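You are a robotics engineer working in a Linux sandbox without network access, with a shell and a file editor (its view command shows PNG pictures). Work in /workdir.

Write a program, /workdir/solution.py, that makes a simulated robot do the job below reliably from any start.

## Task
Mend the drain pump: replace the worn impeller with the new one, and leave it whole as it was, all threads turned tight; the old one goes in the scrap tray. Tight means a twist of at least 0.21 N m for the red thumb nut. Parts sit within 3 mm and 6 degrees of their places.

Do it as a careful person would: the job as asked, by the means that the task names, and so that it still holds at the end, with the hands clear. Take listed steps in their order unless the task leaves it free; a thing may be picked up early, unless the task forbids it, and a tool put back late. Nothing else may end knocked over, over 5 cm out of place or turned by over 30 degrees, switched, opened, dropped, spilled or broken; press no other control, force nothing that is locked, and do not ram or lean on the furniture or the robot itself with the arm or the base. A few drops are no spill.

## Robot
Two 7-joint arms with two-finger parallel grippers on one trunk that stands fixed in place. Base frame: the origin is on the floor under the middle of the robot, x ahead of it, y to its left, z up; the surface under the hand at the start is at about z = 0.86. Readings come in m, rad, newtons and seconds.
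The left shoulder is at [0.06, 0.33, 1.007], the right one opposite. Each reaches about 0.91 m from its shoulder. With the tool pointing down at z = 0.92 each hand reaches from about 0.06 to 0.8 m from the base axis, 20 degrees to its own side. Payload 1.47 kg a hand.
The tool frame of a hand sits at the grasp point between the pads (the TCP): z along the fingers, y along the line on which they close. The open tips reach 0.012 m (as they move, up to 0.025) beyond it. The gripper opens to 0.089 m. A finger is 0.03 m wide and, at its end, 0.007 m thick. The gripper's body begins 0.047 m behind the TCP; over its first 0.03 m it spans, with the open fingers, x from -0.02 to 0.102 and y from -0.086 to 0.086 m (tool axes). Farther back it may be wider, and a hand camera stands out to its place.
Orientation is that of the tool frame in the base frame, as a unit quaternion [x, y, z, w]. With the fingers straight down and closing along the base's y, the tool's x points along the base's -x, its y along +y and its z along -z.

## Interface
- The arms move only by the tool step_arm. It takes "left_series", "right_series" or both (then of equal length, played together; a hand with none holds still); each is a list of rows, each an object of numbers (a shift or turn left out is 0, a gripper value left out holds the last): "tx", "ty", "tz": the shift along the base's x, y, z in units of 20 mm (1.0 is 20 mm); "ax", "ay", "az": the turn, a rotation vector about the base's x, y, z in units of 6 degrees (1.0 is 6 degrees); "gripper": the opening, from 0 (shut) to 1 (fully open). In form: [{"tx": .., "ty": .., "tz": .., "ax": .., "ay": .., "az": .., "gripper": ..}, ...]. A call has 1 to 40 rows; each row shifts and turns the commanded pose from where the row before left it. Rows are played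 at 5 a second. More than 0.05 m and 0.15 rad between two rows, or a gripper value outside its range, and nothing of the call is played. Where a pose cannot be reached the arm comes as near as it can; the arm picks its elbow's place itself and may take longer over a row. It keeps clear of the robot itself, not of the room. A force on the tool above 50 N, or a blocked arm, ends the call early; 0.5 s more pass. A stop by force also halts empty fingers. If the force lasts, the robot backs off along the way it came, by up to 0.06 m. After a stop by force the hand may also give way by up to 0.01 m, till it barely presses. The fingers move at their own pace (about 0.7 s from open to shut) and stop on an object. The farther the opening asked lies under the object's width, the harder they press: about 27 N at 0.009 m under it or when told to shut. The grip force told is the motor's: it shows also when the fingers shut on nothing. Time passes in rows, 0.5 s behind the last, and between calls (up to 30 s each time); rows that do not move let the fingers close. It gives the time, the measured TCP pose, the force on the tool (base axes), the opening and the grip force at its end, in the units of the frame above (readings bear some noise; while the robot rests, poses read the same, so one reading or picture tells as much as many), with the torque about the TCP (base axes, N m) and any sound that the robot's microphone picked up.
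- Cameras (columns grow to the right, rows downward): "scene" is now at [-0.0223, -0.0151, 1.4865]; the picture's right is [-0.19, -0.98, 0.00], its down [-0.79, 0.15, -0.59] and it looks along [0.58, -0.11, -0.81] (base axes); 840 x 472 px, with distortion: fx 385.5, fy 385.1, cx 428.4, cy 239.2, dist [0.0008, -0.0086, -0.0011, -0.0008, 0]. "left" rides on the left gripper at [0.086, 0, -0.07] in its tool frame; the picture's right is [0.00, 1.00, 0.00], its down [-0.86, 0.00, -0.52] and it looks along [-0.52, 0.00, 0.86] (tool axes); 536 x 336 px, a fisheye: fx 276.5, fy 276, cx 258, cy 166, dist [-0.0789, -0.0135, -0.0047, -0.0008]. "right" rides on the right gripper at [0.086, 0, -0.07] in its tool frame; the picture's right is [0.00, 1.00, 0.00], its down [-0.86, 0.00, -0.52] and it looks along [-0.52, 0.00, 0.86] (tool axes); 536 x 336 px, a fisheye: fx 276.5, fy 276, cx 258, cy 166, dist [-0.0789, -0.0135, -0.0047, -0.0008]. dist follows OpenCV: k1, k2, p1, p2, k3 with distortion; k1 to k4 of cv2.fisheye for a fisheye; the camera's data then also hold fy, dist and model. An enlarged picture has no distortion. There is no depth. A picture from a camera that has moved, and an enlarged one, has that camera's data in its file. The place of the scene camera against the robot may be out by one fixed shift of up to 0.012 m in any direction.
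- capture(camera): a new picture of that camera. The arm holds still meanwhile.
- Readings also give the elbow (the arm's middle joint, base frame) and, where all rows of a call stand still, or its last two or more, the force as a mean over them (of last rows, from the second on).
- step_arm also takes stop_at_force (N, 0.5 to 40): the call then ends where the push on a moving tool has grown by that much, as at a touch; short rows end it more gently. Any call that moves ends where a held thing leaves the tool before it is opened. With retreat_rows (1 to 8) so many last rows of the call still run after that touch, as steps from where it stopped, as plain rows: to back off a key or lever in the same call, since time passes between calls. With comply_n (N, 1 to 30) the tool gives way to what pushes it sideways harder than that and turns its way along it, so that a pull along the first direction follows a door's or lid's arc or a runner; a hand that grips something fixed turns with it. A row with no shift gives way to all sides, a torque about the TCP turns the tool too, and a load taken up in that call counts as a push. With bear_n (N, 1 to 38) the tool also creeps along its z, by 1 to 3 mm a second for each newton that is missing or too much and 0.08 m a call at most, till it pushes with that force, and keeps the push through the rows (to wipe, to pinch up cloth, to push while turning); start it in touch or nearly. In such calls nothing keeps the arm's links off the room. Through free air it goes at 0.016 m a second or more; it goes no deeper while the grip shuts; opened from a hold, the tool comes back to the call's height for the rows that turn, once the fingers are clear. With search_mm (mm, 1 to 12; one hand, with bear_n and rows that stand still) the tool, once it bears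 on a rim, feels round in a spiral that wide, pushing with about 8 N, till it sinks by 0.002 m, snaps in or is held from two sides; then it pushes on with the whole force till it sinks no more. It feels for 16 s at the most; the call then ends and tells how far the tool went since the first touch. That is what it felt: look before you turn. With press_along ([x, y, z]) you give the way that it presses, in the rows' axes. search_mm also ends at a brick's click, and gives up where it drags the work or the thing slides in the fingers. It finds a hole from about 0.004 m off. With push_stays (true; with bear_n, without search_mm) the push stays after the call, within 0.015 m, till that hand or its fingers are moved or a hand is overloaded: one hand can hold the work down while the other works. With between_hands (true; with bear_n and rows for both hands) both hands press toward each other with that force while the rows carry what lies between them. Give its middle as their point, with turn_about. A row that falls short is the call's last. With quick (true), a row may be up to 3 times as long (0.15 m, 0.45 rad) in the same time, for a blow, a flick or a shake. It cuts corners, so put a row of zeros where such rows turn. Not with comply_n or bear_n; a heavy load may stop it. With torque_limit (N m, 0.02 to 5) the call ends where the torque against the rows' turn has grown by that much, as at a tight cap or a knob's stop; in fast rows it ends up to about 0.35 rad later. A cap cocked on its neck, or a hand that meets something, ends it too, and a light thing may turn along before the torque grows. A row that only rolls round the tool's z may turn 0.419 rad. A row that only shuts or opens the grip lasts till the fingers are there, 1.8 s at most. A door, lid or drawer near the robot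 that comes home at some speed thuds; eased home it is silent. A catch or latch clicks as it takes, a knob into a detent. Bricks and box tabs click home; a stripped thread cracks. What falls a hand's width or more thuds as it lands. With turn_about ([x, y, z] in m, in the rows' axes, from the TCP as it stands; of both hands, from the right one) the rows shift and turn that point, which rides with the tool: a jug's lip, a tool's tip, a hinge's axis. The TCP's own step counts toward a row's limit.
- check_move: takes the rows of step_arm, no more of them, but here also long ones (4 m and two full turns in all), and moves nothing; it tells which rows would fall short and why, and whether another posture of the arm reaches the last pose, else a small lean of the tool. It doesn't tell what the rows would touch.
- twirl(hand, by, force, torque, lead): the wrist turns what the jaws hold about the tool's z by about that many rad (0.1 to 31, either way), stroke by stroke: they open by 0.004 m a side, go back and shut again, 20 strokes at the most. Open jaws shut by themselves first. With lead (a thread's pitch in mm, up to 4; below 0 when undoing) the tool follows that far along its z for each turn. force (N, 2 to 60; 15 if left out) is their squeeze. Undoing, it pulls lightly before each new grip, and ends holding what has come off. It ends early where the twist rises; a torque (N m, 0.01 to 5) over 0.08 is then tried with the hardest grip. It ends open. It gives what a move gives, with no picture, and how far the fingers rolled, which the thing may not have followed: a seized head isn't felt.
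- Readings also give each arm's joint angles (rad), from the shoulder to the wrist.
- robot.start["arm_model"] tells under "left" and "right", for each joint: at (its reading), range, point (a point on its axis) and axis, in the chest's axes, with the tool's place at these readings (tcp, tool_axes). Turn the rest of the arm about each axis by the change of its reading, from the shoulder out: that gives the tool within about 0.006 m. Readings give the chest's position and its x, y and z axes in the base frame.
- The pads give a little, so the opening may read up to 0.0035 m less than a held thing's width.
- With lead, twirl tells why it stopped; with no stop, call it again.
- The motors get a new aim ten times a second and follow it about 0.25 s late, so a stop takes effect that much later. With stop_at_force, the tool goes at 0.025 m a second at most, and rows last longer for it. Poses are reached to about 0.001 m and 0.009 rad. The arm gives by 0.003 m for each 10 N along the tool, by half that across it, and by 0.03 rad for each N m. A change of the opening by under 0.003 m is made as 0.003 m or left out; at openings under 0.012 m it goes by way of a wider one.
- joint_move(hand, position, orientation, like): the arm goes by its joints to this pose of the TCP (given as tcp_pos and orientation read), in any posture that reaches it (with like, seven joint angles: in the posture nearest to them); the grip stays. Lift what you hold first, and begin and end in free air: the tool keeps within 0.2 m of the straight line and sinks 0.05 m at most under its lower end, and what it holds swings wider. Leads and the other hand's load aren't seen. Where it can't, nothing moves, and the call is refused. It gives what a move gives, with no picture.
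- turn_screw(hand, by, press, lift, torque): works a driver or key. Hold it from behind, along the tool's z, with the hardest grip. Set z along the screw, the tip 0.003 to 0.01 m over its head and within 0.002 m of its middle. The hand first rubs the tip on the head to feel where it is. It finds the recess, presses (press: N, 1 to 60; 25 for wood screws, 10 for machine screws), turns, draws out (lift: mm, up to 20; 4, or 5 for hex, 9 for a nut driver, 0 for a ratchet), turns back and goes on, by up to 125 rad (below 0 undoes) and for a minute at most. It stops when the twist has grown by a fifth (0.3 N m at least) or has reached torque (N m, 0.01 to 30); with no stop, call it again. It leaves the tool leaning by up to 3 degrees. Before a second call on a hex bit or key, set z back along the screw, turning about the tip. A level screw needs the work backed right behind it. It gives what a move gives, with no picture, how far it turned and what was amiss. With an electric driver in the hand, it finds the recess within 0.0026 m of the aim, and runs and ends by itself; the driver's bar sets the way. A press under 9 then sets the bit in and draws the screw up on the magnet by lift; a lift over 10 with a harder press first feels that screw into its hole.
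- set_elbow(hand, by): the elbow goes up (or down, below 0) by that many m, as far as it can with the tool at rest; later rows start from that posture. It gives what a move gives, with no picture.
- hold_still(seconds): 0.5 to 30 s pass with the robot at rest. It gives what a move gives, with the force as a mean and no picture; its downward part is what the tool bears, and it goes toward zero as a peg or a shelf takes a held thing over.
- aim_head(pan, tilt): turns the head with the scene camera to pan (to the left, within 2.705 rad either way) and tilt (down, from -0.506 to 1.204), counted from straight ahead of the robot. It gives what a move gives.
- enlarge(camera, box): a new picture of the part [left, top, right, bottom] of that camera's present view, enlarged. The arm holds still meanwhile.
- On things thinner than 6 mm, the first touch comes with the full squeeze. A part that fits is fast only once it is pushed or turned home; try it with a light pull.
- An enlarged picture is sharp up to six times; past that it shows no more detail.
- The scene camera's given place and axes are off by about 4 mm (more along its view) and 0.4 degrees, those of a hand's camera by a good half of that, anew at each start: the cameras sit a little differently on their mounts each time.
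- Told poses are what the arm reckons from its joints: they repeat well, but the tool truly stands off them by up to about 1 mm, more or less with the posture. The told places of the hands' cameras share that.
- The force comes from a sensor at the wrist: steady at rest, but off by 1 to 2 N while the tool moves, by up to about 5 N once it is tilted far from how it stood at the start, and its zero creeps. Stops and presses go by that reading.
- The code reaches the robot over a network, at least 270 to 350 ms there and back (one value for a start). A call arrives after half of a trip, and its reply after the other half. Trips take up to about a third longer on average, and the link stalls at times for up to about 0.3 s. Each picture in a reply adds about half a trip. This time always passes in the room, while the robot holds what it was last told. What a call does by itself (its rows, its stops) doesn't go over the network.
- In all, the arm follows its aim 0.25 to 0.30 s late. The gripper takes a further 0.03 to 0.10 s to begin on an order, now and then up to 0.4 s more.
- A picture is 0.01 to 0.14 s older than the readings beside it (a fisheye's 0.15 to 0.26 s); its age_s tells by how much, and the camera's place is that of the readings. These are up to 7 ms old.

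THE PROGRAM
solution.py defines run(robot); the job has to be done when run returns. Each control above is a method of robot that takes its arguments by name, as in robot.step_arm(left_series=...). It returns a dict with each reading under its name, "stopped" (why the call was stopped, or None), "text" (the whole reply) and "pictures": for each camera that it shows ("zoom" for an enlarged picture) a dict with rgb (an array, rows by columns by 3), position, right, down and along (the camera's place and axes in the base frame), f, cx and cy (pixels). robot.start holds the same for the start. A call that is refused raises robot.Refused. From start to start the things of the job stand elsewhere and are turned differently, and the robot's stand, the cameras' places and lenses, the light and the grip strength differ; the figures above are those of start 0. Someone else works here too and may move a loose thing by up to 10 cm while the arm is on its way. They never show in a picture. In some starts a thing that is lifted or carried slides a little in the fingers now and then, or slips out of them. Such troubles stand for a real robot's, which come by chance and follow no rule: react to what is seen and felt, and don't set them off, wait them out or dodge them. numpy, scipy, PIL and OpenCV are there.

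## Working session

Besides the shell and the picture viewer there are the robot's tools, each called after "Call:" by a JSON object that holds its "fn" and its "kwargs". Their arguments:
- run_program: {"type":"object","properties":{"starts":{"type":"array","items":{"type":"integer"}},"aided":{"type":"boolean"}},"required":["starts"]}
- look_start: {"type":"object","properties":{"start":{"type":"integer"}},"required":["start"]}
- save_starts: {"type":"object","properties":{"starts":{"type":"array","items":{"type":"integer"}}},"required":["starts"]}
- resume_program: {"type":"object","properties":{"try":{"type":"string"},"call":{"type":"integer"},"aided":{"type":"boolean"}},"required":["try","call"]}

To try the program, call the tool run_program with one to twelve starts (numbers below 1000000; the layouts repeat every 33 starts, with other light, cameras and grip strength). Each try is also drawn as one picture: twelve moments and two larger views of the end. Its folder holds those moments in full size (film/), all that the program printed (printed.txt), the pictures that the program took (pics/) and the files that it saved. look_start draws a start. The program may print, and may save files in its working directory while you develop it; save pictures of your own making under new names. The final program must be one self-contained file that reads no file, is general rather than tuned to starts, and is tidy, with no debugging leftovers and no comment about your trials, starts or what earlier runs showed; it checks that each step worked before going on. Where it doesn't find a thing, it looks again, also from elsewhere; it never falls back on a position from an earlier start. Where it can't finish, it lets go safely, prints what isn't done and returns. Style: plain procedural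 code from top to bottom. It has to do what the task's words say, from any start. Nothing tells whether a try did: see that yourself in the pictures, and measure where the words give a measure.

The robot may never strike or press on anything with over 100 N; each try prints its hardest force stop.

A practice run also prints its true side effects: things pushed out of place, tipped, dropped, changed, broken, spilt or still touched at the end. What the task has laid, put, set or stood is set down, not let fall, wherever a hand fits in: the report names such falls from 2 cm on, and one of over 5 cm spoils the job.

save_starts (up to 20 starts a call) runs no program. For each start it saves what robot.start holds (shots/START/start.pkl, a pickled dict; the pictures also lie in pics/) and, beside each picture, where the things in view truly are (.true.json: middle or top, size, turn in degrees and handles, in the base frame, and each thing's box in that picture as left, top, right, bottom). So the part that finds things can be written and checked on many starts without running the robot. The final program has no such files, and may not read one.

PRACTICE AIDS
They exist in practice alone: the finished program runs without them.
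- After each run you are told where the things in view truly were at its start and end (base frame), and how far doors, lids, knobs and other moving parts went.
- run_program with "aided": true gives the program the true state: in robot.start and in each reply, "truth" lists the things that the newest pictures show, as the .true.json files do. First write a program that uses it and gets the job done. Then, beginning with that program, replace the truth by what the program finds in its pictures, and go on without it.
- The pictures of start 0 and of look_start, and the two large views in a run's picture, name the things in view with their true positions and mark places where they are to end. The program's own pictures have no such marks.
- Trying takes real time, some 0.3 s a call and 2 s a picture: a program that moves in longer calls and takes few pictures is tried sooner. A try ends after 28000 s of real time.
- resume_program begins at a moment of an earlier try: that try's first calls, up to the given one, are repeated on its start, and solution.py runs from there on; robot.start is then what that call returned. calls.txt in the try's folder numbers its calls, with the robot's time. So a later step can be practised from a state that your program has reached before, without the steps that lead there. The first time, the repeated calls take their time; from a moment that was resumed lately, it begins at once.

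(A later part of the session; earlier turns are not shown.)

View /workdir/tmp/a.png

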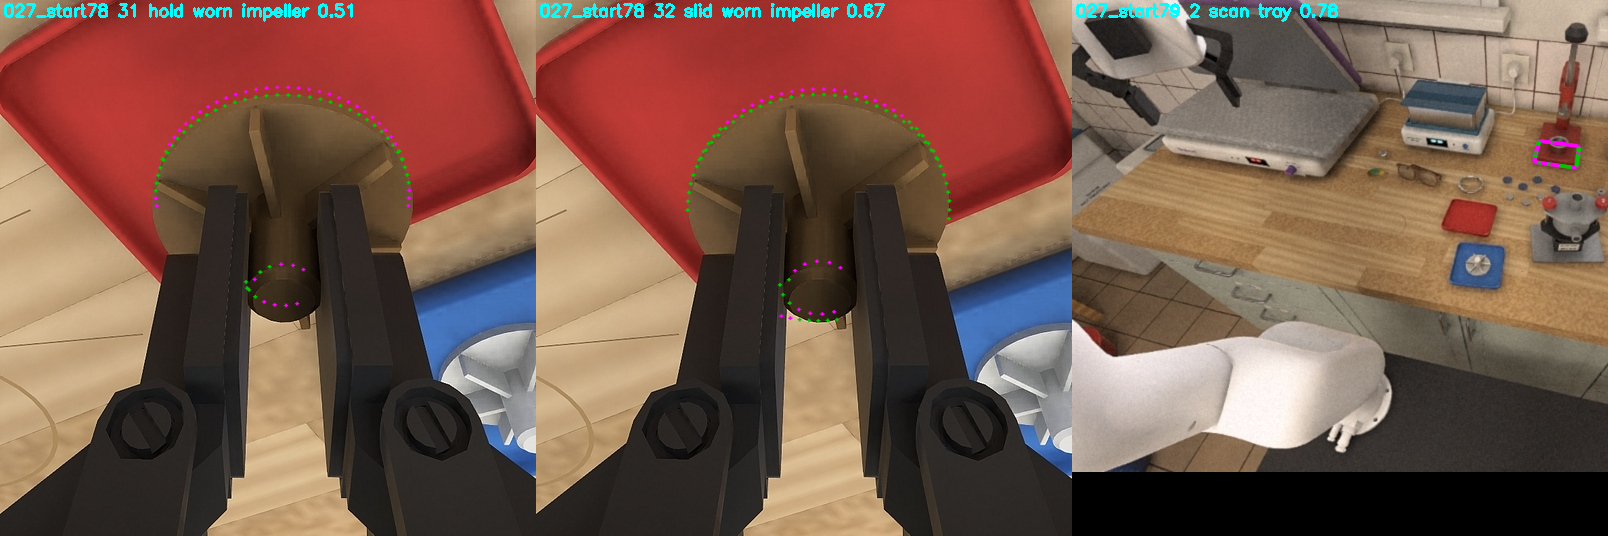

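```bash
cd /workdir && for s in 026_start35 026_start57; do grep "new impeller" runs/$s/log.txt | head -5 | cut -c1-170; echo; done; for f in runs/027*/log.txt; do grep -c "scan" $f; done | tr '\n' ' '; cat dev/sm.py; cat dev/vt.py | head -40; grep -n "N\b" runs/027_start74/log.txt | grep stopped | head -5 | cut -c1-300;  grep "stopped" runs/027_start74/log.txt | sed 's/.*stopped in row [0-9]*//' | cut -c1-45 | sort | uniq -c
```

```text
  <3> scan new impeller share=0.89 at=[448.1, 197.5, 864.1] yaw=-7.4 tilt=0.0 err=[0.1, 9.5, 0.1] dyaw=0.6 truetilt=0
===== step 6 fit the new impeller calls=161 t=407.0 wall=664
  <31> glance new impeller share=0.98 at=[451.4, 188.2, 863.8] yaw=-8.2 tilt=0.0 err=[3.4, 0.2, -0.2] dyaw=-0.2 truetilt=0
  <32> glance new impeller share=0.82 at=[451.0, 187.9, 864.5] yaw=-10.7 tilt=0.0 err=[3.0, -0.1, 0.5] dyaw=-2.7 truetilt=0
spots 0.021 0 {'new impeller': [0.436, 0.02]}

  <3> scan new impeller share=0.90 at=[399.2, 253.8, 863.5] yaw=26.3 tilt=0.0 err=[0.2, 3.8, -0.5] dyaw=-0.7 truetilt=0
===== step 6 fit the new impeller calls=192 t=462.6 wall=786
  <31> glance new impeller share=0.94 at=[400.7, 250.4, 862.8] yaw=27.0 tilt=0.0 err=[1.6, 0.4, -1.2] dyaw=0.0 truetilt=0
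  <32> glance new impeller share=0.77 at=[401.1, 250.2, 865.0] yaw=27.1 tilt=0.0 err=[2.1, 0.2, 1.0] dyaw=0.1 truetilt=0
spots 0.021 0 {'new impeller': [0.372, 0.14]}

3 3 3 3 3 3 4 3 9 3 3 92 """sm.py run-prefix : short summary of each try"""
import sys, glob, re
for d in sorted(glob.glob(f'/workdir/runs/{sys.argv[1]}*')):
    try: L = open(d + '/log.txt').read().split('\n')
    except FileNotFoundError: continue
    out = []; low = {}
    for l in L:
        if l.startswith('====='):
            m = re.search(r'step (\d+)', l); out.append(f"|{m.group(1) if m else 'end ' + l.split('t=')[1]}")
        elif l.startswith('!!!!!'): out.append('\n   !' + l[14:].split(' [')[0] + ' @' + l.split(' [')[1].split(',')[-1].strip(" ']") + '\n')
        elif l.startswith('lowered'): out.append('L' + l.split()[-1])
        elif l.startswith('rubbed'): out.append('r' + l.split()[-1])
        elif l.startswith('height'):
            if abs(float(l.split()[-1])) > 1: out.append('h' + l.split()[-1])
        elif l.startswith('wring'):
            v = sorted(map(float, re.findall(r'-?\d+\.\d*', l))); out.append(f'w{v[2]:.2f}')
        elif l.startswith('spots'):
            if float(l.split()[1]) < .015: out.append('m' + l.split()[1])
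        elif l.startswith('bare'):
            a = l.split()
            if float(a[1]) < float(a[3]): out.append('B' + a[1])
        elif '> slid' in l: out.append('SLID<' + re.search(r'<(\d+)>', l).group(1) + '>')
        elif 'share=' in l:
            s = float(re.search(r'share=([\d.]+)', l).group(1))
            if s < 0.62: out.append(f"{l.split()[1]}<{re.search(r'<([0-9]+)>', l).group(1)}>{s}")
    print(d.split('/')[-1], ' '.join(out))
import json,glob,sys
for f in ('p1_geo','p2_models','p3_fit','p4_search'): exec(open(f'/workdir/dev/{f}.py').read())
cal4=np.load('/workdir/tmp/cal4.npy')[:6]
CAM=np.eye(4); CAM[:3,3]=[.086,0,-.07]; a_=math.atan2(.516,.857); CAM[:3,:3]=np.array([[0,1,0],[-math.cos(a_),0,-math.sin(a_)],[-math.sin(a_),0,math.cos(a_)]]).T
def load(path,cal=None,gap=.089):
    p=json.load(open(path+'.json')); p['rgb']=cv2.imread(path+'.png')[...,::-1].copy()
    v=make_view(p); v['tool']=v['told']@np.linalg.inv(CAM)
    if cal is not None: v['pose']=moved(v['told'],cal)
    v['blockers']=[(fingers(gap),v['tool'])]; v['name']=path[-30:]
    return v
def pic(f,gap=.089):
    r,n=f.split('/'); return load(glob.glob(f'/workdir/runs/{r}_start*/pics/{n}_*.png')[0][:-4],cal4,gap)
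def draw(v,shape,pose,k=1.5,txt=''):
    im=cv2.resize(v['rgb'][...,::-1],None,fx=k,fy=k,interpolation=cv2.INTER_CUBIC)
    e=find_edges(v,shape,pose,.0006)
    if e is not None:
        m=misfit(e,pose); uv=project(v,apply(pose,e['points']))
        for q,r,w in zip(uv,m,e['weight']):
            cv2.circle(im,tuple(int(x) for x in np.round(((q+.5)*k-.5)*16)),20,(0,200,0) if abs(r)<.45 and w>.2 else (255,0,255),-1,cv2.LINE_AA,4)
    cv2.putText(im,txt,(3,16),0,.55,(255,255,0),2)
    n=int(536*k); c=np.zeros((n,n,3),np.uint8); c[:im.shape[0],:im.shape[1]]=im[:n,:n]; return c
def mont(ims,cols,out='/workdir/tmp/a.png'):
    ims=list(ims)
    while len(ims)%cols: ims.append(np.zeros_like(ims[0]))
    cv2.imwrite(out,np.vstack([np.hstack(ims[i:i+cols]) for i in range(0,len(ims),cols)]))
      1  (left hand): the force on the tool changed 
     30  (right hand): it sank and bears again, or i
     26  (right hand): the force on the tool change
    139  (right hand): the force on the tool changed
      5  (right hand): the force on the tool passed 
```

```bash
cd /workdir && for s in 026_start35 026_start57; do grep -B3 -A6 "<35> glance" runs/$s/log.txt | cut -c1-190; echo; done; grep -B2 -m2 "tool passed" runs/027_start74/log.txt | cut -c1-240; grep -B2 -A1 "scan" runs/027_start78/log.txt | tail -4 | cut -c1-200
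```

```text
  [181] t=454 r n=5 p=[435.5, 20.2, 1090.5] yaw=44.3 e=[-0.1, 0.2, 0.5] F=[-0.5, 0.1, 0.0] T=[-0.02, -0.08, 0.0] g=31.8  
  <34> glance new impeller share=1.00 at=[433.9, 17.9, 859.6] yaw=52.3 tilt=0.0 err=[-0.1, -0.1, -0.4] dyaw=0.3 truetilt=0
  [183] t=456 r n=4 p=[433.1, 18.1, 942.1] yaw=43.8 e=[-0.8, 0.2, 0.1] F=[-0.1, 0.0, -0.1] T=[-0.02, -0.02, 0.0] g=31.8  
  <35> glance new impeller share=0.19 at=[438.3, 42.1, 859.8] yaw=79.0 tilt=0.0 err=[25.3, -29.9, -0.2] dyaw=27.0 truetilt=0
  [185] t=459 r n=6 p=[412.0, -2.6, 1139.2] yaw=43.1 e=[0.1, -0.0, -0.8] F=[-0.2, 0.0, -0.2] T=[-0.01, -0.06, 0.0] g=31.8  
  <36> scan new impeller share=0.94 at=[413.2, 72.1, 858.9] yaw=53.3 tilt=0.0 err=[0.2, 0.1, -1.1] dyaw=1.3 truetilt=0
  [187] t=464 r n=7 p=[413.3, 72.6, 941.9] yaw=44.4 e=[0.1, 0.5, -0.1] F=[-0.6, 0.7, 0.2] T=[-0.11, -0.1, 0.0] g=31.8  
  <37> glance new impeller share=0.74 at=[413.5, 71.7, 859.8] yaw=53.2 tilt=0.0 err=[0.5, -0.3, -0.2] dyaw=1.2 truetilt=0
  [189] t=466 r n=1 p=[413.7, 72.1, 922.0] yaw=44.4 e=[0.2, 0.4, 1.0] F=[-0.6, 0.3, -0.1] T=[-0.05, -0.08, 0.01] g=31.8  
  [190] t=468 r n=5 p=[413.9, 71.7, 897.1] yaw=44.4 e=[0.4, 0.0, 0.1] F=[-0.8, 0.5, 0.2] T=[-0.09, -0.12, 0.01] g=31.8 {'stop_at_force': 6} 

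  [212] t=504 r n=12 p=[373.1, 139.5, 1089.6] yaw=-29.5 e=[0.7, -0.2, -0.4] F=[-0.3, 0.2, 0.1] T=[-0.02, -0.03, 0.0] g=31.9  
  <34> glance new impeller share=0.95 at=[371.5, 141.3, 859.8] yaw=11.6 tilt=0.0 err=[0.5, 0.3, -0.2] dyaw=0.6 truetilt=0
  [214] t=507 r n=4 p=[372.0, 141.1, 942.9] yaw=-29.0 e=[0.5, -0.2, 0.9] F=[0.1, 0.5, 1.1] T=[-0.07, 0.02, 0.0] g=31.9  
  <35> glance new impeller share=0.36 at=[345.8, 120.8, 859.8] yaw=11.0 tilt=0.0 err=[5.8, -1.2, -0.2] dyaw=-0.0 truetilt=0
  [216] t=511 r n=15 p=[355.5, 115.6, 1139.3] yaw=56.5 e=[0.5, -0.7, -0.7] F=[0.3, 0.1, -0.1] T=[-0.02, 0.05, 0.0] g=31.9  
  <36> scan new impeller share=0.94 at=[340.3, 121.9, 858.3] yaw=10.7 tilt=0.0 err=[0.3, -0.1, -1.7] dyaw=-0.3 truetilt=0
  [218] t=517 r n=15 p=[340.4, 121.7, 942.4] yaw=-29.9 e=[0.1, -0.2, 0.4] F=[-0.1, 0.0, 0.6] T=[0.01, 0.0, 0.01] g=31.9  
  <37> glance new impeller share=0.82 at=[339.9, 121.9, 860.2] yaw=10.7 tilt=0.0 err=[-0.1, -0.1, 0.2] dyaw=-0.3 truetilt=0
  [220] t=519 r n=1 p=[339.3, 122.0, 920.3] yaw=-29.9 e=[-0.6, 0.1, -0.7] F=[-0.1, -0.2, 0.5] T=[0.02, -0.01, 0.0] g=31.9  
  [221] t=521 r n=5 p=[340.3, 121.4, 896.9] yaw=-29.9 e=[0.4, -0.5, -0.1] F=[-0.1, -0.3, 0.8] T=[0.04, -0.01, 0.0] g=31.9 {'stop_at_force': 6} 

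  [1280] t=2833 r n=1 p=[427.5, -116.5, 998.7] yaw=27.5 e=[1.7, 0.9, 16.1] F=[-1.1, 0.5, 23.9] T=[-1.04, 0.47, -0.21] g=14.0  
  [1281] t=2834 r n=1 p=[427.6, -116.6, 998.6] yaw=27.8 e=[1.8, 0.8, 16.0] F=[-2.6, 0.0, 39.0] T=[-1.69, 0.76, -0.34] g=14.0  
  [1282] t=2836 r n=1 p=[428.3, -116.9, 998.3] yaw=28.0 e=[0.0, 0.0, 0.0] F=[0.9, 1.5, 1.0] T=[-0.16, 0.15, -0.16] g=14.0  stopped in row 1 (right hand): the force on the tool passed 
--
  [1288] t=2852 r n=6 p=[426.8, -120.5, 1006.2] yaw=29.4 e=[0.0, 0.0, 0.0] F=[1.3, 2.1, 2.0] T=[-0.19, 0.17, -0.15] g=14.0 {'stop_at_force': 5} stopped in row 4 (right hand): the force on the tool changed
  [1289] t=2853 r n=1 p=[428.2, -119.2, 1004.4] yaw=32.9 e=[3.8, 2.5, 22.6] F=[2.1, 4.6, 35.2] T=[-1.38, 0.73, -0.09] g=14.0  
  [1290] t=2854 r n=1 p=[429.8, -117.9, 1003.4] yaw=32.7 e=[0.0, 0.0, 0.0] F=[2.4, 2.7, 1.4] T=[-0.19, 0.15, -0.12] g=14.0  stopped in row 1 (right hand): the force on the tool passed 
  <27> glance worn impeller share=0.23 at=[427.6, 163.5, 859.5] yaw=-118.6 tilt=0.0 err=[-32.4, -3.5, -0.5] dyaw=-6.6 truetilt=0
  [154] t=371 l n=14 p=[384.9, 172.8, 1139.4] yaw=-25.8 e=[0.4, 1.1, -0.6] F=[-0.2, -1.2, 0.1] T=[0.19, -0.02, 0.0] g=31.5  
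  <28> scan worn impeller share=0.88 at=[458.6, 165.4, 863.6] yaw=-118.6 tilt=0.0 err=[-1.4, -1.6, 3.6] dyaw=-6.6 truetilt=0
  [156] t=375 l n=14 p=[457.6, 164.8, 940.6] yaw=56.7 e=[-1.0, -0.6, -1.4] F=[0.0, -1.1, 0.3] T=[0.16, 0.02, 0.0] g=31.5  
```

```bash
cd /workdir && for f in runs/026*/log.txt runs/021*/log.txt; do grep -q "^wring" $f && { echo "$(basename $(dirname $f))"; grep "^wring" $f | sed 's/wring //' | tr '\n' ' '; echo; }; done; grep -A9 -m1 "fingers_to" /dev/null; awk '/===== step 11/{f=1} f' runs/026_start1/log.txt | sed -n 1,22p | cut -c1-170
```

```text
026_start1
second nut [0.34 0.32 0.47 0.27 0.22] first nut [0.27 0.13 0.34 0.28 0.22] second nut [0.23 0.09 0.44 0.35 0.19] first nut [0.2  0.12 0.24 0.37 0.3 ] 
026_start35
second nut [0.2  0.09 0.26 0.34 0.35] first nut [0.36 0.3  0.16 0.39 0.37] second nut [0.2  0.42 0.29 0.14 0.26] first nut [0.33 0.3  0.16 0.28 0.38] 
026_start50
second nut [0.11 0.26 0.24 0.39 0.46] first nut [0.27 0.21 0.34 0.34 0.3 ] second nut [0.11 0.48 0.22 0.19 0.07] second nut [0.16 0.41 0.33 0.23 0.12] first nut [0.26 0.22 0.3  0.43 0.26] 
026_start56
second nut [0.25 0.12 0.31 0.37 0.36] first nut [0.31 0.17 0.28 0.22 0.27] second nut [0.31 0.33 0.25 0.06 0.42] first nut [0.26 0.21 0.25 0.42 0.27] 
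===== step 11 tighten the nuts calls=425 t=969.5 wall=1639
  [426] t=972 r n=1 p=[367.3, -71.8, 1074.8] yaw=-7.3 e=[0.4, -0.1, -0.2] F=[-0.6, 0.1, -0.1] T=[0.01, -0.13, 0.01] g=37.6  
  <86> glance pump share=0.78 at=[383.6, -20.0, 860.2] yaw=-97.5 tilt=0.2 err=[-0.3, 0.8, 0.2] dyaw=0.5 truetilt=0
  <87> inspect second nut share=0.87 at=[376.9, -73.1, 987.4] yaw=-97.5 tilt=0.1 err=[-0.1, 0.9, 0.4] dyaw=-84.5 truetilt=0
height second nut 0.5
  [428] t=978 r n=22 p=[375.9, -74.1, 1074.9] yaw=170.9 e=[-0.9, -1.2, -0.1] F=[-0.6, 0.3, 0.0] T=[-0.02, -0.14, 0.02] g=37.6  
  [429] t=979 r n=1 p=[375.9, -73.4, 1039.5] yaw=170.7 e=[-0.9, -0.5, 0.0] F=[-0.7, -0.4, -0.4] T=[0.04, -0.15, 0.01] g=37.6  
  [430] t=981 r n=5 p=[377.3, -72.8, 1015.2] yaw=170.7 e=[0.5, 0.1, -0.3] F=[-0.6, 0.3, 0.1] T=[-0.03, -0.13, 0.02] g=37.6 {'stop_at_force': 6} 
  [431] t=985 r n=12 p=[376.9, -73.2, 1015.5] yaw=131.2 e=[-0.2, -0.4, 0.2] F=[-2.8, -2.2, 0.7] T=[-0.1, 0.0, 0.16] g=27.5  
  [432] t=986 r n=4 p=[377.0, -73.2, 1015.6] yaw=123.2 e=[-0.1, -0.4, 0.3] F=[-2.7, -4.1, 0.9] T=[-0.11, -0.12, 0.36] g=27.2  
  [433] t=988 r n=4 p=[377.0, -73.1, 1015.6] yaw=115.5 e=[-0.1, -0.3, 0.3] F=[0.1, 0.0, -0.1] T=[-0.02, -0.11, 0.34] g=27.2  
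  [434] t=990 r n=4 p=[376.9, -72.8, 1015.5] yaw=107.4 e=[-0.2, 0.0, 0.2] F=[-0.5, -0.1, -0.1] T=[0.03, -0.11, 0.49] g=27.2  
  [435] t=991 r n=4 p=[377.1, -73.0, 1015.5] yaw=98.9 e=[-0.0, -0.2, 0.2] F=[-1.0, -0.6, 0.0] T=[0.0, -0.28, 0.29] g=28.1  
  [436] t=993 r n=4 p=[377.2, -72.9, 1015.5] yaw=90.8 e=[0.1, -0.1, 0.2] F=[-0.5, 0.2, -0.2] T=[0.02, -0.12, 0.24] g=28.1  
wring second nut [0.34 0.32 0.47 0.27 0.22]
  [437] t=994 r n=2 p=[377.2, -73.0, 1015.5] yaw=90.6 e=[0.1, -0.2, 0.2] F=[-0.5, 0.1, -0.2] T=[0.0, -0.1, 0.02] g=37.6  
  [438] t=996 r n=3 p=[376.8, -72.7, 1045.5] yaw=90.6 e=[-0.3, 0.1, 0.2] F=[-0.5, 0.1, 0.1] T=[0.01, -0.11, 0.03] g=38.1  
  [439] t=1000 r n=15 p=[380.8, 34.5, 1075.9] yaw=-7.6 e=[0.1, 1.0, 0.9] F=[-0.5, 0.1, 0.0] T=[0.0, -0.11, 0.03] g=38.1  
  <88> glance pump share=0.81 at=[383.8, -20.5, 860.0] yaw=-97.5 tilt=0.1 err=[-0.0, 0.3, -0.0] dyaw=0.5 truetilt=0
  <89> inspect first nut share=0.79 at=[391.0, 31.7, 987.4] yaw=-97.5 tilt=0.2 err=[0.0, 0.7, 0.4] dyaw=-72.5 truetilt=0
height first nut 0.2
  [441] t=1006 r n=23 p=[390.6, 31.6, 1075.3] yaw=179.3 e=[-0.4, -0.2, 0.3] F=[-0.5, 0.0, -0.1] T=[0.01, -0.11, 0.02] g=38.1  
```

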